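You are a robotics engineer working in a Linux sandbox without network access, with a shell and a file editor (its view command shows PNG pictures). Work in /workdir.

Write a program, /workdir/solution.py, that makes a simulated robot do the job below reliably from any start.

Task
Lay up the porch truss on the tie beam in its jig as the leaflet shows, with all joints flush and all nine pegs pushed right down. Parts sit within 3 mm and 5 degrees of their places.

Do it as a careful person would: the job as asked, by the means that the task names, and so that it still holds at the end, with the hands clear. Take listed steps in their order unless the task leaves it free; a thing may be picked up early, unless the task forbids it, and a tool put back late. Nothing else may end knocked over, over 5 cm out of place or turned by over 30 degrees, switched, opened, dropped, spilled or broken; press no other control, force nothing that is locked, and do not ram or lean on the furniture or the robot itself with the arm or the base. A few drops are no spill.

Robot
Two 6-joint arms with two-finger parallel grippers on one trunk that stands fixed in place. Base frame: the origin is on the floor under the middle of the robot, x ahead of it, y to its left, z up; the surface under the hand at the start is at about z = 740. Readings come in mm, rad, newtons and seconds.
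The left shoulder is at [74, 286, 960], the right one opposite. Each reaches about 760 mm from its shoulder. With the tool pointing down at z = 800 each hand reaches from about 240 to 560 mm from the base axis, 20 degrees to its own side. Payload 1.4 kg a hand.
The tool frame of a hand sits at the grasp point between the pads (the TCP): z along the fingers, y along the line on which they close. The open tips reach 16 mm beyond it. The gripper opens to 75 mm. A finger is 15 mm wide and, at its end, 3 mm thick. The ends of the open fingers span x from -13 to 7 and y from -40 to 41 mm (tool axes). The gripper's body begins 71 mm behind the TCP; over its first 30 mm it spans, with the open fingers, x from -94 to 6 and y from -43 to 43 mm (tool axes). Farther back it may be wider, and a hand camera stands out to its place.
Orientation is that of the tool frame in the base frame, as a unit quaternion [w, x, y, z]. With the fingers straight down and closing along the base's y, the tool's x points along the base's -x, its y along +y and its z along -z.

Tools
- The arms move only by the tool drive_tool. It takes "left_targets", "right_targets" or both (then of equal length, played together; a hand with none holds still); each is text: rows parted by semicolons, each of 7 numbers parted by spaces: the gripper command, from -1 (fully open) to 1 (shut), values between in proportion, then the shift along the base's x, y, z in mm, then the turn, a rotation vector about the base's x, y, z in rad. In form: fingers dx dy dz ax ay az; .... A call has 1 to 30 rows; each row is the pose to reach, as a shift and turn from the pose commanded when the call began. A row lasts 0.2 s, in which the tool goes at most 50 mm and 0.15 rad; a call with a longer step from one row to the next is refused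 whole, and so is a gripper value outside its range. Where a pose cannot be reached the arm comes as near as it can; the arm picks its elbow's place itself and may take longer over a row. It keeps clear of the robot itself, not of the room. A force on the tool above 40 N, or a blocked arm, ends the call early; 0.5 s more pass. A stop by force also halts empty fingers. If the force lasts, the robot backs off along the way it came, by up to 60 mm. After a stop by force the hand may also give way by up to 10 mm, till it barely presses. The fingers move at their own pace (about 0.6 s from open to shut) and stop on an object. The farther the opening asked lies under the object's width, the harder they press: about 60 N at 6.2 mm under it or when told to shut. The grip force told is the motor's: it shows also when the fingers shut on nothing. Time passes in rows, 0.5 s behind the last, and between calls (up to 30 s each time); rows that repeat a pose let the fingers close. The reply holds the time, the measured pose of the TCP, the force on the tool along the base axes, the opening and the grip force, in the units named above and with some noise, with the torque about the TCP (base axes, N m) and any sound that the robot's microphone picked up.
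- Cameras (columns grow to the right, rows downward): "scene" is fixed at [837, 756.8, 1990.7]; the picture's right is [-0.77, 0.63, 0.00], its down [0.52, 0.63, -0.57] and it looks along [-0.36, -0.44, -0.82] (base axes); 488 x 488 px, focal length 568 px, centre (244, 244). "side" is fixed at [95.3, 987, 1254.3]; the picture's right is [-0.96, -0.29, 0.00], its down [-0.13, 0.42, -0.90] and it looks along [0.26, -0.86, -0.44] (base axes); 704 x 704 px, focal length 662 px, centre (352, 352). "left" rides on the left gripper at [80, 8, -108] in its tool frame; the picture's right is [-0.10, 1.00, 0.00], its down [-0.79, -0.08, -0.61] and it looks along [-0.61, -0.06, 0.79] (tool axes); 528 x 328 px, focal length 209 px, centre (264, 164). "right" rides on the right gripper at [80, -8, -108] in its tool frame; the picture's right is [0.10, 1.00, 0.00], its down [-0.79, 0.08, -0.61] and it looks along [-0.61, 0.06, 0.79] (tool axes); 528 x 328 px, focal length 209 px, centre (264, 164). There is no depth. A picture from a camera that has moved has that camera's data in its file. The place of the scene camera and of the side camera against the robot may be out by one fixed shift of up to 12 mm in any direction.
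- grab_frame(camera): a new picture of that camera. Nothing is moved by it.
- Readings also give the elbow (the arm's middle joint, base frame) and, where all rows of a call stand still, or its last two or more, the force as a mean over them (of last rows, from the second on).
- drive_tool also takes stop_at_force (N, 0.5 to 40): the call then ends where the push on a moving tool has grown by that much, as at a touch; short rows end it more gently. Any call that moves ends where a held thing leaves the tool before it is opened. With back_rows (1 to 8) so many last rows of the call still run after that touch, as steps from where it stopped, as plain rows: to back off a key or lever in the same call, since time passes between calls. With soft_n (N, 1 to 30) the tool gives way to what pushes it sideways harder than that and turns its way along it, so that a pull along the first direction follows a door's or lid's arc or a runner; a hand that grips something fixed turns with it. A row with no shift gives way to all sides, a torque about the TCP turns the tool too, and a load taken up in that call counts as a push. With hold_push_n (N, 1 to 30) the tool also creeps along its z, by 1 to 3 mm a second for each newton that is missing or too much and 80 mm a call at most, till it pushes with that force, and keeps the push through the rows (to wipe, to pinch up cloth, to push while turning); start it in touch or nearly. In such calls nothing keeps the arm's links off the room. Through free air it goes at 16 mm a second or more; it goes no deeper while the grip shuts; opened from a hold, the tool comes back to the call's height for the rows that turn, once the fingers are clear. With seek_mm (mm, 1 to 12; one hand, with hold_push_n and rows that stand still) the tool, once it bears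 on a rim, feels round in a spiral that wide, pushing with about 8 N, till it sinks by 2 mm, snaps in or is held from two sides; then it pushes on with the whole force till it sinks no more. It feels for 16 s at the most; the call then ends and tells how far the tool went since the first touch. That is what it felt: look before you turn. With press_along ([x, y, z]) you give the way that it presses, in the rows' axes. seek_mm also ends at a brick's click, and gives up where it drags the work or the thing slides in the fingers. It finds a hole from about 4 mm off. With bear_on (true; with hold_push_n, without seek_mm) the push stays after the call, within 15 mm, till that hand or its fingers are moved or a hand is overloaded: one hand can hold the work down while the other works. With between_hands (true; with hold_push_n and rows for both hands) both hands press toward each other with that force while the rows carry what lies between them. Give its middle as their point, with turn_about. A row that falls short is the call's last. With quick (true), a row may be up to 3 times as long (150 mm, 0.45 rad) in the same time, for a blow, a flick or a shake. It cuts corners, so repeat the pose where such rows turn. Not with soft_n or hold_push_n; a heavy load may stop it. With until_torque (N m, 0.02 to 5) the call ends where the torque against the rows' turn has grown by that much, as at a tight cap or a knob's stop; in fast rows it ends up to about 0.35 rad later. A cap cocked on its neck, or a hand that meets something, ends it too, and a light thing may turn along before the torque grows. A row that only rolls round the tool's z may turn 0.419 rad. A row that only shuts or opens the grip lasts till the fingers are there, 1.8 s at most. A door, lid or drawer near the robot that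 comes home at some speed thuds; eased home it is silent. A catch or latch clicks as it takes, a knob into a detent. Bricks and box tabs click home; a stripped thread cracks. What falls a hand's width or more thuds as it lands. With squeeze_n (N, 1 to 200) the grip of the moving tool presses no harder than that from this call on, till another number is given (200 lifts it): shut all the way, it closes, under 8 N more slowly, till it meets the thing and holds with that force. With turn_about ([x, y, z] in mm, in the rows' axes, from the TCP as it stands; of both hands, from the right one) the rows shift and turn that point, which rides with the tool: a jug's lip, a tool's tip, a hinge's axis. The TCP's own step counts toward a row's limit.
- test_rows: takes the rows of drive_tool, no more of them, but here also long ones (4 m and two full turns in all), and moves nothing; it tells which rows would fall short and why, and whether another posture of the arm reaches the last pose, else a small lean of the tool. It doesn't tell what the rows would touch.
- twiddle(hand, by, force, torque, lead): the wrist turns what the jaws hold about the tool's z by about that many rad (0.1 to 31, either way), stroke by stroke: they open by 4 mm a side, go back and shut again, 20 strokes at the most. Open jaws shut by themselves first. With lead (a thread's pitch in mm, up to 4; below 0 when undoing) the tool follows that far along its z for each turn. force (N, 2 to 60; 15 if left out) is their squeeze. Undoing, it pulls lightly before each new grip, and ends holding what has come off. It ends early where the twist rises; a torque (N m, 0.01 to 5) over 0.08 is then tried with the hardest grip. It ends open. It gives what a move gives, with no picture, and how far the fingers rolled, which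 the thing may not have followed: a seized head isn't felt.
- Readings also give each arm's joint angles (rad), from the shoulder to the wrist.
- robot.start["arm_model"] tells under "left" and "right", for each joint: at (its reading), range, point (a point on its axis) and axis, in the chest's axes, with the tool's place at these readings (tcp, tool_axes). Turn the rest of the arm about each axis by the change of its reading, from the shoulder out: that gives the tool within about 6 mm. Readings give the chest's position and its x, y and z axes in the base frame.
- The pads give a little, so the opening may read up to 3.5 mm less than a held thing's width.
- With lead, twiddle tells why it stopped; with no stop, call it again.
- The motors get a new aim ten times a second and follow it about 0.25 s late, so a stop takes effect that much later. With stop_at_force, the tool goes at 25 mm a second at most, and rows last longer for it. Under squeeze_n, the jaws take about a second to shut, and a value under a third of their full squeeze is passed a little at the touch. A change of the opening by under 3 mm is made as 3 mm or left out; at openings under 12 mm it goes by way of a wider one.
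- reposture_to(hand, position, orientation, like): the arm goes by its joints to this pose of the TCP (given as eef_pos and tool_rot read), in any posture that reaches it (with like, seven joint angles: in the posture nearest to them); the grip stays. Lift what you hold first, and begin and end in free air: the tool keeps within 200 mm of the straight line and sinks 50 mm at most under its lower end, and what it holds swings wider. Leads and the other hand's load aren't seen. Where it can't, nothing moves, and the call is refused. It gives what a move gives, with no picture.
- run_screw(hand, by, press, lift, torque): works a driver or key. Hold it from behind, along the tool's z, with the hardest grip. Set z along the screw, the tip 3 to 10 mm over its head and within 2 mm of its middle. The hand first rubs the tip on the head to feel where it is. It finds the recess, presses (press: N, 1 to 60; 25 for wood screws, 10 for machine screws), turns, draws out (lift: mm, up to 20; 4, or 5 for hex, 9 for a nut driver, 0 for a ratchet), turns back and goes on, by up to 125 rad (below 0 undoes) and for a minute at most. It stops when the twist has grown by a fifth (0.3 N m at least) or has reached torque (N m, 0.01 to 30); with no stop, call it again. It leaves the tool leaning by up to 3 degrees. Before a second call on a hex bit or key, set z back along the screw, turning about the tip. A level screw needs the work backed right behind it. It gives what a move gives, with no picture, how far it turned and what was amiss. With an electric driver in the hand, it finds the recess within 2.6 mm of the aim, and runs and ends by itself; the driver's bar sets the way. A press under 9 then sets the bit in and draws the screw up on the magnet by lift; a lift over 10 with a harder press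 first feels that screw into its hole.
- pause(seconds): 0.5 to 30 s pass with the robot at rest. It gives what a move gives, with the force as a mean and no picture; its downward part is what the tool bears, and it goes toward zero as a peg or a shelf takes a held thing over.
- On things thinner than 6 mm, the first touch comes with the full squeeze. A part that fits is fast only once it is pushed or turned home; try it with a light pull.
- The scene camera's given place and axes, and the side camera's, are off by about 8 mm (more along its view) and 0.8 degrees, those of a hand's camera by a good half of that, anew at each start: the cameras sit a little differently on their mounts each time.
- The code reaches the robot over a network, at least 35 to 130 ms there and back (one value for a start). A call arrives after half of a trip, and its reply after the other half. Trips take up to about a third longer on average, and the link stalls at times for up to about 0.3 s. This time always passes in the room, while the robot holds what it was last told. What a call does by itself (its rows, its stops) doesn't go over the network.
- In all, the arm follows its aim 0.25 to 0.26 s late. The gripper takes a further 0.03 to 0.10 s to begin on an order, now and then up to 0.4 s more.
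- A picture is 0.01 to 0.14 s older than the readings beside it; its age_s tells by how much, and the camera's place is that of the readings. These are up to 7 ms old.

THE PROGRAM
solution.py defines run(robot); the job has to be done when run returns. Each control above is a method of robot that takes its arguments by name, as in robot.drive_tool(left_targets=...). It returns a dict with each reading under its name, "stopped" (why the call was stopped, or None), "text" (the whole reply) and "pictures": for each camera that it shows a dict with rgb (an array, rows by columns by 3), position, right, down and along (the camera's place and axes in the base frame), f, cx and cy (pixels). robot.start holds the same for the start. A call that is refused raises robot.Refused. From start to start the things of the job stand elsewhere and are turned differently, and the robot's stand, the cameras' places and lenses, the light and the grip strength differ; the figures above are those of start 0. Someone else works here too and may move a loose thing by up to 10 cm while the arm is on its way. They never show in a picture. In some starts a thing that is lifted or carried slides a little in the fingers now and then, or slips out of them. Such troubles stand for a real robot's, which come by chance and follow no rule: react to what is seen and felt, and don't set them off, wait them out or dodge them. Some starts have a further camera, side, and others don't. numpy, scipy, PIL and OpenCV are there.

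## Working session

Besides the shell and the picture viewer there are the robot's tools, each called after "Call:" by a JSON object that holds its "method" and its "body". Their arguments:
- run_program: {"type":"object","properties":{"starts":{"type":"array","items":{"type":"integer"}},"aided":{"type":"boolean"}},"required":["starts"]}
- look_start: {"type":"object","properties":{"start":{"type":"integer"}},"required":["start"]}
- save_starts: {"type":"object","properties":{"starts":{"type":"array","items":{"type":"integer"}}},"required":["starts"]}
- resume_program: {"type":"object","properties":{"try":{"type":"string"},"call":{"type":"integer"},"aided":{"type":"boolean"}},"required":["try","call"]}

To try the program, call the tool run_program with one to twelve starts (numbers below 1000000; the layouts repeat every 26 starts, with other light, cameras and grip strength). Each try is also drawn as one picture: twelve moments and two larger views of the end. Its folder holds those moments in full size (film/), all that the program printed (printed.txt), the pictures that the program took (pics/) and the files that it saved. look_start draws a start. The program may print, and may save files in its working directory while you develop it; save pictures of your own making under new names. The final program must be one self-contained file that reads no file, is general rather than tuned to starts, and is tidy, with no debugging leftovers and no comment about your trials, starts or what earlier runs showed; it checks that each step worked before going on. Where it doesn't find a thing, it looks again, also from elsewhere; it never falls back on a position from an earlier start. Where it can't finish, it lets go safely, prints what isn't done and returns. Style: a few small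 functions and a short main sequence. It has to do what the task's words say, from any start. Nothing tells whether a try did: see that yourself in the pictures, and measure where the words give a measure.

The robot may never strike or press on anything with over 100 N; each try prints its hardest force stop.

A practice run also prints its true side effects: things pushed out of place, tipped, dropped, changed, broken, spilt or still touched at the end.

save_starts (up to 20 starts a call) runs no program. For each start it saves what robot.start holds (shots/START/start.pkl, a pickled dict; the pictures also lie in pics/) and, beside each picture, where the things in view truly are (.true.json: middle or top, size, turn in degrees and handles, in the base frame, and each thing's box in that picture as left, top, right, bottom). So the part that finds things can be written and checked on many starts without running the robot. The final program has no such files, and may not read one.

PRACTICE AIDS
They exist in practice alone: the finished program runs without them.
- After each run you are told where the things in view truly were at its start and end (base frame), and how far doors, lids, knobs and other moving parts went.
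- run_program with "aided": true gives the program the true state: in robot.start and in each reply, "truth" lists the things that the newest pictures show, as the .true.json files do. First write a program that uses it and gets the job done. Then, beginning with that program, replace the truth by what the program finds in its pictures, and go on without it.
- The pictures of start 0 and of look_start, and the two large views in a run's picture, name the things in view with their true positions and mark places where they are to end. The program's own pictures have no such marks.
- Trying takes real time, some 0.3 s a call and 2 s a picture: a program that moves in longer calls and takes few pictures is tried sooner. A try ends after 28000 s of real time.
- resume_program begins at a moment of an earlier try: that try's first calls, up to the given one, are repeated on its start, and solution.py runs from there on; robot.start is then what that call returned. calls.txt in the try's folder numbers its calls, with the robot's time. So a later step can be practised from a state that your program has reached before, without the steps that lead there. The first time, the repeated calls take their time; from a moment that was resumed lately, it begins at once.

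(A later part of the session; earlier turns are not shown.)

```bash
cd /workdir && cat src/a_shapes.py src/b_sight.py
```

```text
"""Lay up the porch truss in its jig: king post, rafters, struts, cleats, then nine pegs.

Lengths are in mm and angles in rad; a pose is a 4 x 4 matrix. The timbers are drawn in the truss's own
axes (origin under the tie beam's middle hole, x to the apex, y to the left), so that a timber is in
its place when its pose equals the jig's.
"""
from contextlib import suppress
from functools import lru_cache
from itertools import islice, product

import cv2
import numpy as np
from numpy.linalg import inv, norm, solve
from scipy.spatial.transform import Rotation

R2 = np.sqrt(2)
UP = np.array([0, 0, 1.])
TABLE, BOARD, THICK = 740., 9., 30.


class Failure(Exception):
    """The job cannot be finished."""


class Trouble(Failure):
    """A step did not work, but may be tried again."""


# ---------------------------------------------------------------- poses

def pose(at=(0, 0, 0), turn=(0, 0, 0)):
    m = np.eye(4)
    m[:3, :3], m[:3, 3] = cv2.Rodrigues(np.array(turn, float))[0], at
    return m


def apply(m, points):
    return np.asarray(points, float) @ m[:3, :3].T + m[:3, 3]


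def nudged(m, step, pivot=None):
    """The pose shifted by step[:3] and turned by step[3:] about the pivot."""
    pivot = m[:3, 3] if pivot is None else pivot
    return pose(pivot + step[:3], step[3:]) @ pose(-pivot) @ m


def step_to(m, goal, pivot=None):
    """The step that nudges a pose onto the goal."""
    pivot = m[:3, 3] if pivot is None else pivot
    change = goal @ inv(m)
    return np.r_[apply(change, pivot) - pivot, cv2.Rodrigues(change[:3, :3])[0][:, 0]]


def raised(m, height):
    return pose(UP * height) @ m


def hand_pose(at, facing, lean=0., roll=0.):
    """Fingers down, the camera behind them as seen along `facing`; their tips swung ahead and to the left."""
    return pose(at, UP * facing) @ pose(turn=(roll, 0, 0)) @ pose(turn=(0, np.pi - lean, 0))


def facing_of(tool):
    return np.arctan2(-tool[0, 1], tool[1, 1])


def wrapped(angle):
    return (angle + np.pi) % (2 * np.pi) - np.pi


# ---------------------------------------------------------------- shapes

def circle(x, y, radius, count=16):
    return [(x + radius * np.cos(a), y + radius * np.sin(a)) for a in np.arange(count) * 2 * np.pi / count]


def ring(outline, z):
    return [(*p, z) for p in outline + outline[:1]]


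def sampled(lines, spacing):
    """Points along some broken lines, and the direction at each."""
    rows = [(*(a + (b - a) * t), *((b - a) / norm(b - a)))
            for line in map(np.array, lines) for a, b in zip(line, line[1:])
            for n in [max(1, int(norm(b - a) / spacing))] for t in (np.arange(n) + .5) / n]
    return np.hsplit(np.reshape(rows, (-1, 6)), 2)


class Shape:
    """A solid made of upright prisms (outline, bottom, top), with points along its edges and hole rims.

    A hold is a way to take it: (x, y, direction along the pads, width, depth of the fingertips, cost).
    `rest` is its pose when it stands on the floor z = 0 with its middle over the origin."""
    CELL, turns, rolls = .4, [np.eye(4)], (0, .17, -.17, .34, -.34)

    def __init__(self, prisms, holes=(), holds=()):
        self.prisms, self.holes, self.holds = prisms, holes, holds
        self.corners = np.array([(*p, z) for outline, *ends in prisms for p in outline for z in ends], float)
        self.low, self.high, self.levels = self.corners.min(0), self.corners.max(0), np.unique(self.corners[:, 2])
        self.middle, self.size = (self.low + self.high) / 2, norm(self.high - self.low)
        self.rest, self.top = pose(-self.middle * (1, 1, 0)), self.high[2]
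        columns, rows = ((self.high - self.low)[:2] / self.CELL).astype(int) + 10
        self.filled = np.zeros((len(self.levels) + 1, rows, columns), np.uint8)
        for outline, bottom, top in prisms:
            cells = np.round(((outline - self.low[:2]) / self.CELL + 4.5) * 16).astype(np.int32)
            for k in np.flatnonzero((self.levels > bottom) & (self.levels <= top)):
                cv2.fillPoly(self.filled[k], [cells], 1, shift=4)
        self.points, self.tangents = self.trace()

    def inside(self, points):
        cell = ((points[..., :2] - self.low[:2]) / self.CELL + 5).astype(int)
        cell = np.clip(cell, 0, np.array(self.filled.shape[:0:-1]) - 1)
        return self.filled[np.searchsorted(self.levels, points[..., 2]), cell[..., 1], cell[..., 0]] > 0

    def trace(self):
        flat, along = sampled([ring(outline, z) for outline, *ends in self.prisms for z in ends], 2.5)
        across = np.cross(along, UP)
        edge = sum(self.inside(flat + .8 * (i * across + j * UP)) for i, j in product((1, -1), repeat=2)) % 2 == 1
        upright, up = sampled([[(*p, bottom), (*p, top)] for outline, bottom, top in self.prisms for p in outline], 2.5)
        around = sum(self.inside(upright + (*p, 0)) for p in circle(0, 0, 2, 24))
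        corner = (abs(around - 12) > 1) & (around < 22)
        rims, round_ = sampled([ring(circle(x, y, 6.5, 24), z) for x, y, z in self.holes], 2.5)
        return np.r_[flat[edge], upright[corner], rims], np.r_[along[edge], up[corner], round_]

    def edges(self, eye):
        """Edge points and their directions, as seen from the eye."""
        return self.points, self.tangents

    def hides(self, points, eye):
        ray = (eye - points) / norm(eye - points, axis=1, keepdims=True)
        ray /= np.maximum(abs(ray[:, 2:]), .35)
        reach = np.array([1.2, 2.5, 4.5, 7, 10, 14, 18, 23, 28, 34, 42, 52])[:, None]
        return self.inside(points[:, None] + ray[:, None] * reach).any(1)

    def mirrored(self):
        return Shape(mirror(self.prisms), [(x, -y, z) for x, y, z in self.holes],
                     [(x, -y, -direction, *rest) for x, y, direction, *rest in self.holds])


class Peg(Shape):
    """A round peg that stands on its pointed end. Its outline turns to face the eye."""
    turns, rolls = [pose(turn=UP * k * np.pi / 8) for k in range(16)], (0,)

    def __init__(self):
        super().__init__([(circle(0, 0, 6.1), 4, 55)], holds=[(0, 0, 0, 12, 14, 0)])

    def trace(self):
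        tip = [(3 * np.sin(a), 3 * np.cos(a), 0) for a in np.linspace(0, np.pi, 9)]
        return sampled([ring(circle(0, 0, 6), 55), [(0, 6, 55), (0, 6, 8), *tip, (0, -6, 8), (0, -6, 55)]], 1.4)

    def edges(self, eye):
        turn = pose(turn=UP * np.arctan2(eye[1], eye[0]))
        return apply(turn, self.points), apply(turn, self.tangents)

    def hides(self, points, eye):
        return super().hides(points, eye) & (norm(points[:, :2], axis=1) > 6.5)


def mirror(prisms):
    return [([(x, -y) for x, y in outline], bottom, top) for outline, bottom, top in prisms]


def both_sides(half):
    return half + [(x, -y) for x, y in half[::-1] if y]


def box(x0, x1, y0, y1):
    return [(x0, y0), (x1, y0), (x1, y1), (x0, y1)]


def on_rafter(along, out):
    """A point given along the left rafter from its foot hole, and outward from its middle line."""
    return (along + out) / R2, 230 + (out - along) / R2


LOWER, UPPER = (0, 15), (15, THICK)
TIE_HALF = [([(-19, 27.5), (19, 27.5), (19, 183.4), (-19, 221.4)], *UPPER),
            ([(-19, 276.6), (19, 238.6), (19, 292), (-19, 292)], *UPPER),
            (box(19.5, 37.4, 118.2, 161.8), 0, 12), (box(-37.4, -19.5, 118.2, 161.8), 0, 12)]
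JIG = Shape(TIE_HALF + mirror(TIE_HALF) + [(box(-19, 19, -292, 292), *LOWER),
                                           (both_sides([(-62, 312), (0, 312), (288, 24)]), -BOARD, 0)],
            [(0, 0, 15), (0, 230, 15), (0, -230, 15)])
POST_FOOT, POST_HEAD = [(-46, 14.6), (-33.6, 27)], [(266, 27), (284, 0)]
POST = Shape([(both_sides(POST_FOOT + [(57.3, 27), (30.3, 0)]), *UPPER),
              (both_sides([(73.7, 0), (100.7, 27), (175.5, 27), (202.5, 0)]), *UPPER),
              (both_sides([(257.5, 0), (230.5, 27)] + POST_HEAD), *UPPER),
              (both_sides(POST_FOOT + [(-19.5, 27)]), *LOWER), (both_sides([(19.5, 27)] + POST_HEAD), *LOWER)],
             [(0, 0, THICK), (66, 14, 15), (66, -14, 15), (216, 14, 15), (216, -14, 15)],
             [(x, 0, 0, 54, 21, cost) for x, cost in ((125, 0), (160, .5))])
SOCKET = [on_rafter(133.4 + s, out) for s, out in ((8.5, 19), (12.5, 6.5), (-12.5, 6.5), (-8.5, 19))]
TAIL = [on_rafter(-52, 19), on_rafter(-52, -19)]
RAFTER = Shape([(TAIL + [on_rafter(183.9, -19), on_rafter(183.9, 19)] + SOCKET, *UPPER),
                ([on_rafter(214.9, 19), on_rafter(214.9, -19), (202.8, .35), (256.5, .35)], *UPPER),
                (TAIL + [(-19.5, 222.6), (-19.5, 276.4)], *LOWER),
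                ([(19.5, 237.4), (19.5, 183.6), (175.7, 27.4), (229.5, 27.4)] + SOCKET, *LOWER)],
               [(0, 230, THICK), (216, 14, THICK), (141, 89, 15)],
               [(*on_rafter(s, 0), -np.pi / 4, 38, 21, cost) for s, cost in ((160, 0), (108, .5), (70, 2))])
STRUT = Shape([([(31.3, .4), (73.5, .4), on_rafter(214.3, 18.9), on_rafter(184.5, 18.9)], *UPPER),
               ([(58.4, 27.5), (100.6, 27.5), on_rafter(214.3, -19.5), on_rafter(184.5, -19.5)], *LOWER)],
              [(66, 14, THICK), (141, 89, THICK)],
              [(52 + t / R2, t / R2, np.pi / 4, 30, 16, cost) for t, cost in ((84, 0), (50, 1), (110, 1))])
CLEAT = Shape([(both_sides([(-12.4, 11.8), (0, 7.7), (0, 20.9), (24.4, 13)]), 0, THICK)],
              holds=[(6, 0, np.pi / 2, 36.8, 12, 0), (0, 0, 0, 41.8, 18, 2)])
RACK = Shape([(box(-56, 56, -56, 56), 0, 32)])
LEAFLET = Shape([(box(0, 6, -210, 210), -2, 0)])
PEG = Peg()


# ---------------------------------------------------------------- sight

# A finger's outline as its own camera sees it: tool x, distance out from the pad, tool z.
FINGER = np.array([(-40.3, 1.4, -26), (-8.1, -.2, 11.5), (5.3, 0, 15.6), (6.4, 2.6, 15.2), (6.8, 7.4, -12.5),
                   (6.9, 17.5, -37)])
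STAND_FRONT, STAND_SIDE, STAND_TOP = 170., 455., 872.


class Thing:
    """A part with its pose: in the base frame, or in the tool frame of the arm that holds it."""

    def __init__(self, name, shape):
        self.name, self.shape, self.pose, self.holder = name, shape, None, None

    def place(self):
        return self.holder.tool() @ self.pose if self.holder else self.pose

    def middle(self):
        return apply(self.place(), self.shape.middle)


class View:
    """One picture from a hand's camera."""

    def __init__(self, picture, opening):
        self.image = cv2.GaussianBlur(picture['rgb'].astype(np.float32) ** 1.5 / 16, (0, 0), .6)
        self.focal, self.centre = picture['f'], np.array([picture['cx'], picture['cy']])
        self.camera, self.opening = pose(picture['position']), opening
        self.camera[:3, :3] = Rotation.from_matrix(
            np.transpose([picture[axis] for axis in ('right', 'down', 'along')])).as_matrix()

    def play(self):
        """The step from where the arm should have been to where this picture is known to be taken."""
        return step_to(self.arm.true(self.read), self.camera @ inv(self.arm.mount))

    def project(self, points):
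        """Pixels of points that are given in the camera's axes."""
        return points[..., :2] / np.maximum(points[..., 2:], 1) * self.focal + self.centre

    def at(self, pixels, image=None):
        pixels = (pixels - .5).astype(np.float32)
        return cv2.remap(self.image if image is None else image, pixels[..., 0], pixels[..., 1], cv2.INTER_LINEAR)

    def mask_gripper(self, mount):
        self.free = np.zeros(self.image.shape[:2], np.uint8)
        self.free[3:-3, 3:-3] = 1
        finger = np.r_[FINGER, [(7, 29, -50), (7, 29, -62), (-80, 1, -62)]] + (0, self.opening / 2, 0)
        body = [(8, y * (self.opening / 2 + 29), z) for y in (1, -1) for z in (-58, -70)]
        for part in (finger, finger * (1, -1, 1), body + [(8, y, -100) for y in (50, -50)]):
            outline = cv2.convexHull(self.project(apply(inv(mount), part)).astype(np.int32))
            cv2.fillPoly(self.free, [outline], 0)
            cv2.polylines(self.free, [outline], True, 0, 6)

    def takes_in(self, points, camera):
        """Which points of the base frame are in the picture, near enough and clear of the gripper and the stand."""
        ray = camera[:3, 3] - points
        at_stand = points + ray * (STAND_TOP - points[..., 2:]) / ray[..., 2:]
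        hidden = (at_stand[..., 0] < STAND_FRONT + 8) & (abs(at_stand[..., 1]) < STAND_SIDE + 8)
        seen = apply(inv(camera), points)
        free = self.at(self.project(seen).reshape(len(seen), -1, 2), self.free).reshape(hidden.shape) > 0
        return free & ~hidden & (seen[..., 2] > 30) & (norm(ray, axis=-1) < 520)

    def worth(self, points, camera):
        """How many of the points a picture takes in, and from how near."""
        return np.mean(self.takes_in(points, camera)) ** 2 / norm(points - camera[:3, 3], axis=1).mean()

    def match(self, points, tangents, reach):
        """Look across each edge point for an edge in the picture.

        Gives its offset in pixels, its weight, and the pixels it moves for a mm that the point moves."""
        pixels = self.project(points)
        along = self.project(points + tangents) - pixels
        length = norm(along, axis=1, keepdims=True)
        along, across = along / length, along[:, ::-1] * (1, -1) / length
        offsets = np.arange(-np.ceil(reach) - 1.5, np.ceil(reach) + 1.6, .5)
        line = pixels[:, None] + offsets[:, None] * across[:, None]
        profile = sum(self.at(line + k * along[:, None]) for k in (-1, 0, 1)) / 3
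        slope = norm(profile[:, 2:] - profile[:, :-2], axis=2)
        before, peak, after = slope[:, :-2], slope[:, 1:-1], slope[:, 2:]
        contrast = peak / (1.5 * norm(profile[:, 2:-2], axis=2) + 16)
        where = offsets[2:-2] + .25 * (before - after) / np.minimum(before - 2 * peak + after, -1e-6)
        weight = np.where((peak >= before) & (peak > after) & (contrast > .04), contrast / (contrast + .12), 0)
        best = np.arange(len(points)), np.argmax(weight * np.exp(-1.4 * (where / reach) ** 2), 1)
        gain = np.c_[across, -(across * points[:, :2]).sum(1) / points[:, 2]] * self.focal / points[:, 2:]
        return where[best], weight[best] * np.minimum(1, length[:, 0]), gain


def robust_step(slopes, offsets, weights, reach, prior, pull):
    """Least squares with a prior, in which matches that disagree with the rest lose their say."""
    step = np.zeros(slopes.shape[1])
    for share in (1.3, 1, .7, .5, .5):
        say = weights * np.maximum(0, 1 - ((offsets - slopes @ step) / max(1.2, reach * share)) ** 2) ** 2
        say = say * min(1, (2.5 / reach) ** 2)
        known = slopes.T @ (slopes * say[:, None])
        step = solve(known + prior, slopes.T @ (say * offsets) + pull)
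    return step, known


def weakest(normals, agrees):
    """The share of edge points that agree with the picture, among those that face the way for which it is least."""
    normals = np.r_[normals / (norm(normals, axis=1, keepdims=True) + 1e-9), 2 * np.eye(2)]
    agrees = np.r_[agrees, [agrees.mean()] * 2]
    return np.linalg.eigvals(solve(normals.T @ normals, normals.T * agrees @ normals)).real.min()


def visible_edges(view, camera, things, places):
    """For each thing, those of its edge points that nothing hides from the camera."""
    eye, found = camera[:3, 3], {}
    for thing in things:
        points, tangents = thing.shape.edges(apply(inv(places[thing]), eye))
        there = apply(places[thing], points)
        keep = view.takes_in(there, camera)
        for other, place in places.items():
            local = apply(inv(place), there)
            near = keep & (norm(local - np.clip(local, other.shape.low, other.shape.high), axis=1) < 110)
            keep[near] = ~other.shape.hides(local[near], apply(inv(place), eye))
        if keep.sum() >= 12:
            found[thing] = points[keep], tangents[keep]
    return found


class Fit:
    """The camera's pose and those of some things, fitted to the edges in one picture.

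    `change` holds a step for the tool and one for each thing; `spread` is its covariance beforehand."""

    def __init__(self, view, things, others, spread, change, reaches):
        self.things, self.change, prior = things, change.copy(), inv(spread)
        self.known, self.support, self.count, rows = prior * 0, {}, {}, []
        expected = view.arm.true(view.read)
        for k, reach in enumerate(reaches):
            tool = nudged(expected, self.change[:6])
            camera, places = tool @ view.arm.mount, {other: other.place() for other in others}
            for thing, step in zip(things, self.change[6:].reshape(-1, 6)):
                own = nudged(thing.pose, step, apply(thing.pose, thing.shape.middle))
                places[thing] = tool @ own if thing.holder else own
            if k in (0, len(reaches) - 3):
                self.edges = visible_edges(view, camera, things, places)
            if not self.edges:
                break
            rows = [self.rows(view, tool, camera, thing, places[thing], reach) for thing in self.edges]
            step, self.known = robust_step(*map(np.concatenate, zip(*rows)), reach, prior, -prior @ self.change)
            self.change += step
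        self.camera, self.places, self.score = camera, places, -self.change @ prior @ self.change / 2
        for thing, (slopes, offsets, weights) in zip(self.edges, rows):
            agrees = np.exp(-(offsets - slopes @ step) ** 2) * (weights > 0)
            self.support[thing] = weakest(slopes[:, 6 + 6 * things.index(thing):][:, :2], agrees)
            self.count[thing], self.score = len(agrees), self.score + (agrees - .4).sum()
        self.confirmed = [thing for thing in self.edges if self.support[thing] > .52]
        self.good = [thing for thing in self.edges if self.support[thing] > .66]

    def rows(self, view, tool, camera, thing, place, reach):
        points, tangents = self.edges[thing]
        seen = inv(camera) @ place
        offsets, weights, gain = view.match(apply(seen, points), tangents @ seen[:3, :3].T, reach)
        slopes, column = np.zeros((len(points), len(self.change))), 6 + 6 * self.things.index(thing)
        gain, there = gain @ camera[:3, :3].T, apply(place, points)
        turning = np.cross(there - apply(place, thing.shape.middle), gain)
        if thing.holder:
            slopes[:, column:column + 6] = np.c_[gain @ tool[:3, :3], turning @ tool[:3, :3]]
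        else:
            slopes[:, column:column + 6] = np.c_[gain, turning]
            slopes[:, :6] = -np.c_[gain, np.cross(there - tool[:3, 3], gain)]
        return slopes, offsets, weights


def find_mount(views, mount):
    """Where the camera truly sits on the hand, from the outline of the open fingers."""
    view = views[0]
    view_image, view.image = view.image, np.percentile([v.image for v in views], 85, axis=0).astype(np.float32)
    finger = FINGER + (0, view.opening / 2, 0)
    points, tangents = sampled([finger, finger[::-1] * (1, -1, 1)], 1.4)
    seen = apply(inv(mount), points)
    along = view.project(seen + tangents @ mount[:3, :3]) - view.project(seen)
    across = 2 * along[:, ::-1] * (1, -1) / norm(along, axis=1, keepdims=True)
    shifts = np.mgrid[-18:19:1.3, -12:13:1., -20:21:1.3].reshape(3, -1).T
    pixels = view.project(seen - (shifts @ mount[:3, :3])[:, None])
    light = np.log(cv2.GaussianBlur(view.image.mean(2), (0, 0), 1) + 6) / 1.5
    contrast = np.clip(view.at(pixels + across, light) - view.at(pixels - across, light), -.4, .4).mean(1)
    nominal, mount = mount, pose(shifts[np.argmax(abs(contrast))]) @ mount
    prior = np.diag(np.repeat([8, .004], 3) ** -2.)
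    for reach in (3, 2, 2):
        offsets, weights, gain = view.match(apply(inv(mount), points), tangents @ mount[:3, :3], reach)
        gain = gain @ mount[:3, :3].T
        slopes = -np.c_[gain, np.cross(points - mount[:3, 3], gain)]
        step, _ = robust_step(slopes, offsets, 4 * weights, reach, prior, prior @ step_to(mount, nominal))
        mount = nudged(mount, step)
    view.image = view_image
    return mount


class Mosaic:
    """The edges in some pictures, laid on a level plane as a complex map whose angle is twice their direction."""

    def __init__(self, views, height, low, high, cell=3.):
        grid = np.dstack(np.meshgrid(*(np.arange(a, b, cell / 2) for a, b in zip(low, high)), [height]))
        field, cover = 0, 1e-3
        for view in views:
            seen = apply(inv(view.camera), grid)
            light = np.log(view.at(view.project(seen)) + 8) / cell
            edges = ((np.gradient(light, axis=1) + 1j * np.gradient(light, axis=0)) ** 2).mean(2)
            weight = view.takes_in(grid, view.camera) * (200 / norm(seen, axis=2)) ** 4
            field, cover = field - weight * edges / (abs(edges) + .03 ** 2), cover + weight
        field = np.dstack([(field / cover).real, (field / cover).imag]).astype(np.float32)
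        self.field, self.grid = cv2.GaussianBlur(field, (0, 0), 1.5)[::2, ::2], grid[::2, ::2]
        self.views, self.height, self.cell = views, height, cell

    def places(self, shape, allowed=True, turn_range=np.pi, count=7):
        """The poses on the floor z = 0 at which the outline of a shape shows best."""
        points = apply(shape.rest, shape.points)
        top = (abs(points[:, 2] - shape.top) < 1) | (points[:, 2] == 0) & (shape is JIG)
        points, tangents = points[top] @ (1, 1j, 0), shape.tangents[top] @ (1, 1j, 0)
        half = int(abs(points).max() / self.cell) + 2
        field, best, best_turn = np.pad(self.field, ((half, half), (half, half), (0, 0))), -1, 0
        for turn in np.arange(-turn_range, turn_range, min(.1, 2 / half, turn_range / 3)):
            cells = np.round(points * np.exp(1j * turn) / self.cell) + half * (1 + 1j)
            kernel = np.zeros((2 * half + 1,) * 2, np.complex64)
            np.add.at(kernel, (cells.imag.astype(int), cells.real.astype(int)), (tangents * np.exp(1j * turn)) ** 2)
            score = cv2.matchTemplate(field, np.dstack([kernel.real, kernel.imag]), cv2.TM_CCORR) * allowed
            best, best_turn = np.maximum(best, score), np.where(score > best, turn, best_turn)
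        peaks = zip(*np.nonzero((best == cv2.dilate(best, np.ones((7, 7)))) & (best > 0)))
        return [pose(self.grid[peak] * (1, 1, 0), UP * best_turn[peak]) @ shape.rest
                for peak in sorted(peaks, key=lambda peak: -best[peak])[:count]]
```

```bash
cd /workdir && cat src/c_arm.py src/d_scene.py src/e_plan.py
```

```text
# ---------------------------------------------------------------- arms

AXES = np.array([(0, 0, 1), (0, 1, 0), (0, 1, 0), (0, 1, 0), (1, 0, 0), (0, 0, 1.)])
LINKS = np.array([(20, 0, 0), (0, 0, 264), (0, 0, 252.2), (0, 0, 73.8), (0, 0, 166.7), (43.2, 0, 0)])
LIMITS = np.array([(-2.5, 2.5), (-1.53, 2.05), (0, 2.81), (-1.29, 1.776), (-1.53, 1.53), (-2.059, 2.059)])
FULL_OPENING = 75.


class Arm:
    """An arm, with what is known of how its true pose departs from its readings."""

    def __init__(self, robot, name):
        self.robot, self.name, self.side = robot, name, 1 if name == 'left' else -1
        self.base = np.array([60, 300 * self.side, 960.])
        self.note(robot.start)
        self.aim = self.read
        self.nominal_mount = self.mount = inv(self.read) @ View(robot.start['pictures'][name], 0).camera
        self.faults, self.play, self.grip, self.load = np.zeros(17), np.zeros(6), FULL_OPENING, None

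    def note(self, reply):
        self.read = pose(reply[self.name + '_eef_pos'],
                         Rotation.from_quat(np.roll(reply[self.name + '_tool_rot'], -1)).as_rotvec())
        self.opening = reply[self.name + '_width']

    def chain(self, joints):
        frames = [pose(self.base)]
        for axis, angle, link in zip(AXES, joints, LINKS):
            frames.append(frames[-1] @ pose(turn=axis * angle) @ pose(link))
        return frames

    def joints(self, tool):
        """Joint angles for a tool pose; beyond the reach, the elbow's is the shortfall, below zero."""
        wrist = apply(tool, -LINKS[4] - LINKS[5]) - self.base
        swing = np.arctan2(wrist[1], wrist[0])
        out = np.array([np.cos(swing), np.sin(swing), 0])
        pitch = np.arctan2(tool[:3, 2] @ out, tool[2, 2]) % (2 * np.pi)
        far, high = wrist @ out - 20 - 73.8 * np.sin(pitch), wrist[2] - 73.8 * np.cos(pitch)
        bend = (far ** 2 + high ** 2 - 264 ** 2 - 252.2 ** 2) / (2 * 264 * 252.2)
        elbow = np.arccos(max(bend, -1)) if bend < 1 else 1 - bend
        shoulder = np.arctan2(far, high) - np.arctan2(252.2 * np.sin(elbow), 264 + 252.2 * np.cos(elbow))
        x, y, _ = (out * np.cos(pitch) - UP * np.sin(pitch)) @ tool[:3, :3]
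        return np.array([swing, shoulder, elbow, pitch - shoulder - elbow,
                         np.arcsin(tool[:3, 2] @ np.cross(out, UP)), np.arctan2(-y, x)])

    def leverage(self, read):
        """How errors of the six joints, of the base's tilt, of the hand's place and of the base's move the tool."""
        frames = np.array(self.chain(self.joints(read)))
        axes = np.r_[np.einsum('nij,nj->ni', frames[:6, :3, :3], AXES), np.eye(2, 3), read[:3, :3].T]
        pivots = np.r_[frames[:6, :3, 3], [self.base] * 2, [read[:3, 3]] * 3]
        return np.r_[np.c_[np.cross(axes, read[:3, 3] - pivots), axes], np.c_[read[:3, :3].T, np.zeros((3, 3))],
                     np.eye(3, 6)].T

    def true(self, read):
        return nudged(read, self.leverage(read) @ self.faults)

    def tool(self):
        """The tool's true pose, with the play that the last picture showed."""
        return nudged(self.true(self.read), self.play)

    def reading_for(self, tool):
        return nudged(tool, -self.leverage(tool) @ self.faults - self.play)

    def slack(self, tool):
        """How far the nearest joint is from its end at this true pose."""
        joints = self.joints(self.reading_for(tool))
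        return min(*(joints - LIMITS[:, 0] - (0, 0, .2, 0, 0, 0)), *(LIMITS[:, 1] - joints))

    def send(self, readings):
        """Play rows that should end in these readings; tells why the arm did not get there, if it did not."""
        rows = ';'.join(' '.join(f'{v:.4f}' for v in (1 - 2 * self.grip / FULL_OPENING, *step_to(self.aim, reading)))
                        for reading in readings)
        reply = self.robot.drive_tool(**{self.name + '_targets': rows})
        self.note(reply)
        short = norm(step_to(self.read, readings[-1]) * np.repeat((1, 280), 3)) > 35
        self.aim = self.read if reply['stopped'] or short else readings[-1]
        return reply['stopped'] or short and 'it fell short'

    def follow(self, path, trim=1.):
        """Go along true poses, making up the share `trim` of what the hand fell short of its last aim."""
        self.aim = nudged(self.aim, trim * step_to(self.aim, self.read))
        readings = [self.reading_for(tool) for tool in path]
        for k in range(0, len(path), 22):
            if stopped := self.send(readings[k:k + 22]):
                return stopped

    def move(self, goal, pace=.5, trim=1.):
        """Go on to a pose near by."""
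        return self.follow(self.arc(nudged(self.true(self.aim), self.play), goal, pace=pace), trim)

    def is_empty(self):
        return self.opening < 5

    def expect(self, stopped):
        if stopped:
            raise Trouble(f'the {self.name} arm was stopped: {stopped}')

        self.grip = opening
        self.send([self.aim] * 4)

    def shuts_on(self, width):
        self.set_grip(0)
        return abs(self.opening + 1 - width) < 4

    def arc(self, start, goal, inward=0., upward=0., pace=1.):
        """Poses along an arc about the arm's base, on which the wrist keeps within its range."""
        def polar(tool):
            x, y = tool[:2, 3] - self.base[:2]
            swing = np.arctan2(y, x)
            return np.array([swing, np.hypot(x, y), tool[2, 3], swing + wrapped(facing_of(tool) - swing)])

        first, change = polar(start), polar(goal) - polar(start)
        tilt = step_to(start, pose(turn=-UP * change[3]) @ goal)[3:]
        length = norm(change[:3] * (first[1] + max(change[1], 0), 1, 1)) + 2 * np.hypot(inward, upward)
        count = int(max(length / 26, (abs(change[3]) + norm(tilt)) / .085) / pace) + 1
        path = []
        for t in (1 - np.cos(np.pi * np.arange(1, count + 1) / count)) / 2:
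            swing, radius, z, _ = first + t * change + np.sqrt(4 * t * (1 - t)) * np.array([0, -inward, upward, 0])
            path.append(pose(turn=UP * t * change[3]) @ pose(turn=t * tilt) @ start)
            path[-1][:3, 3] = *(self.base[:2] + radius * np.array([np.cos(swing), np.sin(swing)])), z
        return path

    def station(self, swing, radius, z, lean=0., twist=0.):
        """A pose given about the arm's own base; a swing above zero is outward."""
        swing *= self.side
        at = *(self.base[:2] + radius * np.array([np.cos(swing), np.sin(swing)])), z
        return hand_pose(at, swing + twist * self.side, lean)

    def picture(self):
        view = View(self.robot.grab_frame(camera=self.name)['pictures'][self.name], self.opening)
        view.arm, view.read = self, view.camera @ inv(self.nominal_mount)
        self.read = view.read
        view.camera = self.tool() @ self.mount
        view.mask_gripper(self.mount)
        return view


# ---------------------------------------------------------------- what is where

FAULT_DOUBT = np.array([.012, .02, .02, .03, .03, .05, .004, .012, .004, .004, .004, 2, 2, 3, 7, 4, 3])
PLAY_DOUBT = np.array([.003, .004, .004, .005, .007, .004, 0, 0, .001, .001, .001, .5, .5, .5, 1, 1, .5])
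FINE, WIDE = (7, 5, 3, 2, 2), (20, 14, 10, 7, 5, 3, 2, 2)
CHANCE = np.random.default_rng(0)


def lying(shift, turn):
    """Doubt about a thing that lies flat."""
    return np.array([shift, shift, .1, .001, .001, turn])


def rough(shape, place):
    """Doubt about a thing that has just been found. Where it is tipped, its height and slope are open too."""
    return lying(3, 4 / shape.size) + (abs(place[2, :3]).max() < .9999) * np.array([4, 4, 5, .06, .06, .04])


class Belief:
    """A Kalman filter over the arms' faults and the poses of all things."""

    def __init__(self, arms, things):
        self.arms, self.probe = arms, Thing('probe', None)
        self.things = things = things + [self.probe]
        sizes = [len(FAULT_DOUBT)] * len(arms) + [6] * len(things)
        self.slot = dict(zip(arms + things, np.split(np.arange(sum(sizes)), np.cumsum(sizes))))
        self.spread = np.diag(np.r_[np.tile(FAULT_DOUBT, len(arms)), np.ones(6 * len(things))] ** 2)

    def put(self, thing, place, doubt, holder=None):
        """Start afresh on a thing, from this pose in the base frame."""
        thing.holder, thing.pose = holder, inv(holder.tool()) @ place if holder else place
        slot = self.slot[thing]
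        self.spread[slot], self.spread[:, slot] = 0, 0
        self.loosen(thing, doubt)

    def loosen(self, thing, doubt):
        slot = self.slot[thing]
        self.spread[slot, slot] += np.square(doubt)

    def known(self):
        return [thing for thing in self.things if thing.pose is not None]

    def fit(self, view, things, tries=1, reaches=FINE, start=None, persist=False):
        """The best fit of a picture; what it does not confirm is tried again from elsewhere. Nothing is taken over."""
        lever = view.arm.leverage(view.read)
        link = np.zeros((6 + 6 * len(things), len(self.spread)))
        link[:6, self.slot[view.arm]] = lever
        for k, thing in enumerate(things):
            link[6 + 6 * k + np.arange(6), self.slot[thing]] = 1
        spread = link @ self.spread @ link.T
        spread[:6, :6] += lever * PLAY_DOUBT ** 2 @ lever.T
        others = [thing for thing in self.known() if thing not in things]
        best = Fit(view, things, others, spread, np.zeros(len(spread)) if start is None else start, reaches)
        for _ in range(tries - 1):
            settled = [thing for thing in best.good if not (persist and thing.holder)]
            if len(settled) == len(best.edges):
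                break
            keep = np.repeat([any(not t.holder for t in settled)] + [t in settled for t in things], 6)
            start = np.where(keep, best.change, np.linalg.cholesky(spread) @ CHANCE.normal(size=len(spread)))
            best = max(best, Fit(view, things, others, spread, start, reaches), key=lambda fit: fit.score)
        best.link, best.spread = link, spread
        return best

    def study(self, view, tries=4, reaches=FINE, start=None, persist=False):
        """Take over what a picture confirms of the known things, and tell which those are."""
        things = self.known()
        fit = self.fit(view, things, tries, reaches, start, persist)
        if len(fit.confirmed) < len(fit.edges):
            start = fit.change[np.repeat([True] + [thing in fit.confirmed for thing in things], 6)]
            fit = self.fit(view, [thing for thing in things if thing in fit.confirmed], 1, FINE[2:], start)
        self.accept(view.arm, fit)
        view.camera, view.shows = fit.camera, fit.confirmed
        return view.shows

    def check(self, views, shape, place, doubt):
        """How well the pictures bear out a shape near this pose, and the best of their fits."""
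        probe, points, reaches = self.probe, apply(place, shape.points[::4]), WIDE if doubt[0] > 5 else FINE
        probe.shape = shape
        self.put(probe, place, doubt)
        nearest = sorted(views, key=lambda view: -view.worth(points, view.camera))[:3]
        fits = [self.fit(view, [probe], 3, reaches, np.r_[view.play(), np.zeros(6)]) for view in nearest]
        probe.pose, counts = None, np.array([fit.count.get(probe, 0) for fit in fits])
        support = counts @ [fit.support.get(probe, 0) for fit in fits] / (counts.sum() + 20)
        return support, max(fits, key=lambda fit: fit.score)

    def accept(self, arm, fit):
        prior = inv(fit.spread)
        gain = self.spread @ fit.link.T @ prior
        self.spread = self.spread - gain @ (fit.spread - inv(prior + fit.known)) @ gain.T
        self.spread = (self.spread + self.spread.T) / 2
        change = gain @ fit.change
        for owner, slot in self.slot.items():
            if isinstance(owner, Arm):
                owner.faults = owner.faults + change[slot]
            elif owner.pose is not None:
                owner.pose = nudged(owner.pose, change[slot], apply(owner.pose, owner.shape.middle))
        arm.play = fit.change[:6] - fit.link[:6] @ change


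# ---------------------------------------------------------------- room to move

LEANS = (0, .15, .3, .45, .6, -.15, -.3)
RELAY_COST, LAST_RESORT = 3, 12


class Relief:
    """The heights of all that stands in the room, seen from above in cells of 1 mm."""
    CORNER, SIZE = np.array([-100, -1000]), (2000, 1100)

    def __init__(self, scene, without=()):
        blocks = [(box(-100, STAND_FRONT + 4, -STAND_SIDE - 4, STAND_SIDE + 4), STAND_TOP)]
        blocks += [(outline, 1100) for y in (1, -1)
                   for outline in (circle(60, 300 * y, 75), box(-100, 999, 800 * y, 999 * y))]
        blocks += [(apply(scene.leaflet, [(*p, 0) for p in box(x - 3, 170, -218, 218)])[:, :2], TABLE + 1.73 * x + 9)
                   for x in range(0, 160, 5) if scene.leaflet is not None]
        for thing in scene.known():
            if not thing.holder and thing not in without:
                for outline, *ends in thing.shape.prisms:
                    corners = apply(thing.pose, [(*p, z) for z in ends[::-1] for p in outline])
                    flat = corners[:, :2].astype(np.float32)
                    upright = thing.pose[2, 2] > .998
                    blocks.append((flat[:len(outline)] if upright else cv2.convexHull(flat)[:, 0], corners[:, 2].max()))
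        self.grown = {0: np.full(self.SIZE, TABLE, np.float32)}
        for outline, top in sorted(blocks, key=lambda block: block[1]):
            cv2.fillPoly(self.grown[0], [np.round((outline - self.CORNER) * 4).astype(np.int32)], float(top), shift=2)

    def under(self, points, margin=0):
        """The greatest height within the margin of each point; for a margin below zero, the least."""
        if margin not in self.grown:
            disc = cv2.getStructuringElement(cv2.MORPH_ELLIPSE, (2 * abs(margin) + 1,) * 2)
            self.grown[margin] = (cv2.dilate if margin > 0 else cv2.erode)(self.grown[0], disc)
        cell = np.clip(points[..., :2] - self.CORNER + .5, 0, np.subtract(self.SIZE[::-1], 1)).astype(int)
        return self.grown[margin][cell[..., 1], cell[..., 0]]

    def headroom(self, points, margin):
        return (points[:, 2] - self.under(points, margin)).min()

    def settle(self, shape, place):
        """The pose in which a thing comes to rest here. The table goes on under the robot's stand."""
        points, middle = apply(place, np.r_[shape.points, shape.corners]), apply(place, shape.middle)
        slopes, floor = np.mgrid[-15:16, -15:16].reshape(2, -1).T * .02, self.under(points, -4)
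        floor[floor == STAND_TOP] = TABLE
        lifts = (floor - points[:, 2] - slopes @ (points - middle)[:, :2].T).max(1)
        k = np.argmin(lifts + 3 * norm(slopes, axis=1))
        return nudged(place, np.r_[UP * lifts[k], slopes[k, 1], -slopes[k, 0], 0], middle)


@lru_cache
def hand_points(opening):
    """Points on the outside of the fingers, the gripper's body and the camera, in the tool frame."""
    finger = [(x, side * (opening / 2 + out), z) for z in (16, 11, 6, 0, -6, -12, -20, -30, -45, -60)
              for x in np.linspace(max(-8.1 - .86 * (11.5 - z), -70), 7, 7) for side in (1, -1)
              for out in (0, np.interp(z, FINGER[:2:-1, 2], FINGER[:2:-1, 1], left=28))]
    body = [(x, y * half, z) for x in np.linspace(-96, 8, 8) for y in np.linspace(-1, 1, 7)
            for half, z in ((46, -70), (55, -100), (55, -150))]
    camera = [(86 + x, y, -116 + z) for x, z in circle(0, 0, 28) for y in (-26, -9, 9, 26)]
    return np.array(finger + body + camera)


def rating(arm, relief, tool, opening):
    """How awkward a pose of the hand is, near the ends of the joints or near things."""
    slack = min(arm.slack(raised(tool, height)) for height in (0, 60))
    if slack < .01:
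        return np.inf
    points = apply(tool, hand_points(round(min(opening, FULL_OPENING))))
    tight = next((cost for margin, room, cost in ((7, 2, 0), (4, 2, .7), (2, 2, 2), (1, -1, LAST_RESORT))
                  if relief.headroom(points, margin) > room), np.inf)
    return tight + 6 * max(0, .35 - slack) + LAST_RESORT * (slack < .06)


class Grip:
    """A way for an arm to hold a thing. The tool's pose in the thing's axes is `tool`, and `closed` once it is shut."""

    def __init__(self, arm, shape, hold, turned, lean, roll):
        x, y, direction, self.width, depth, cost = hold
        self.arm, self.shape, self.cost = arm, shape, cost + 6 * lean ** 2 + 40 * roll ** 2
        tip = np.array([x, y, shape.top - (17 if roll else depth)])
        self.tool, self.closed = (hand_pose(tip, direction + turned, lean, r) @ pose((0, 0, -15)) for r in (roll, 0))

    def taking(self, relief, place):
        """The cost of taking the thing at this pose, and the best turn of the grip about a round thing."""
        return min(((rating(self.arm, relief, place @ turn @ self.tool, self.width + 14) + self.cost / 2, turn)
                    for turn in self.shape.turns), key=first_of)

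    def putting(self, relief, seat):
        costs = [seat.cost(self.arm, relief, turn @ self.closed, self.width) for turn in self.shape.turns]
        return min(costs) + self.cost / 2


def first_of(option):
    return option[0]


def resting_places(relief, shape):
    """Level, free places between the two arms, the nearest to both first."""
    feet = shape.points[shape.points[:, 2] == 0]
    feet = (feet[::len(feet) // 12] + shape.middle * (1, 1, 0)) / 2
    spots = product(range(240, 520, 14), range(-150, 151, 14))
    for x, y in sorted(spots, key=lambda spot: np.hypot(spot[0] - 60, abs(spot[1]) + 300)):
        for turn in np.arange(16) * np.pi / 8:
            place = pose((x, y, 0), UP * turn) @ shape.rest
            floor = relief.under(apply(place, shape.points[::2]), 7).max()
            if floor < TABLE + 42 and relief.under(apply(place, feet), 0).min() > floor - 1:
                yield Seat(lambda place=raised(place, floor): place, SET_DOWN)


def stops_for(scene, thing, relief):
    """Where a thing can be put for the time being."""
    return scene.free_holes() if thing.shape is PEG else islice(resting_places(relief, thing.shape), 300)


def plan(scene, thing, seat):
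    """The grip to take a thing with, and the seat to bring it to: where no one grip serves, a stop on the way."""
    relief, shape = Relief(scene, [thing]), thing.shape
    grips = [Grip(arm, shape, *way) for arm in scene.arms
             for way in product(shape.holds, (0,) if shape is PEG else (0, np.pi), LEANS, shape.rolls)]
    takes = {grip: grip.taking(relief, thing.pose)[0] for grip in grips}
    fits = {grip: grip.putting(relief, seat) + grip.cost for grip in grips if grip.cost < 2.5}
    options = [(takes[grip] + fits[grip], grip, seat) for grip in fits]
    firsts, seconds = (sorted((g for g in cost if cost[g] < np.inf), key=cost.get)[:6] for cost in (takes, fits))
    if firsts and seconds and min(map(first_of, options)) > takes[firsts[0]] + fits[seconds[0]] + RELAY_COST:
        for stop in stops_for(scene, thing, relief):
            cost, grip = min(((takes[grip] + grip.putting(relief, stop), grip) for grip in firsts), key=first_of)
            if cost < np.inf:
                cost += min(fits[second] + second.taking(relief, stop.place())[0] for second in seconds)
                options.append((cost + RELAY_COST, grip, stop))
    cost, grip, stop = min(options, key=first_of)
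    if cost == np.inf:
        raise Trouble(f'there is no way to bring the {thing.name} to its place')
    turn = grip.taking(relief, thing.pose)[1]
    grip.tool, grip.closed = turn @ grip.tool, turn @ grip.closed
    return grip, stop


def travel(scene, arm, goal, grip):
    """Lift clear, swing over on a free way with the fingers at `grip`, and come down. A load gets room to tip."""
    relief, start = Relief(scene), arm.tool()
    points = [hand_points(round(opening)) for opening in (arm.opening, max(grip, 12))]
    points = np.vstack(points + [apply(pose(turn=(0, tip, 0)) @ arm.load.pose, arm.load.shape.points[::3])
                                 for tip in (-.17, .17) if arm.load])

    def clear(tool):
        for _ in range(18):
            if relief.headroom(apply(tool, points), 14) > 14 or arm.slack(raised(tool, 5)) < min(.03, arm.slack(tool)):
                break
            tool = raised(tool, 5)
        return tool

    def risk(way):
        path = arm.arc(*ends, *way, pace=.5)
        swept = np.vstack([apply(tool, points) for tool in path])
        room = sum(min(0, relief.headroom(swept, margin) - 5 - margin / 2) / margin ** 2 for margin in (4, 9, 16))
        return -room + 30 * max(0, .03 - min(map(arm.slack, path[::-3]))) + np.hypot(*way) * 1e-5

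    ends = clear(start), clear(goal)
    ways = [(0, 0)] if risk((0, 0)) == 0 else product((0, 50, 110, -50), (0, 25, 55, 100, 150))
    path = arm.arc(*ends, *min(ways, key=risk)) + arm.arc(ends[1], goal, pace=.6)
    if ends[0] is not start:
        arm.expect(arm.move(ends[0], .6, 0))
    arm.grip = grip
    arm.expect(arm.follow(path))
```

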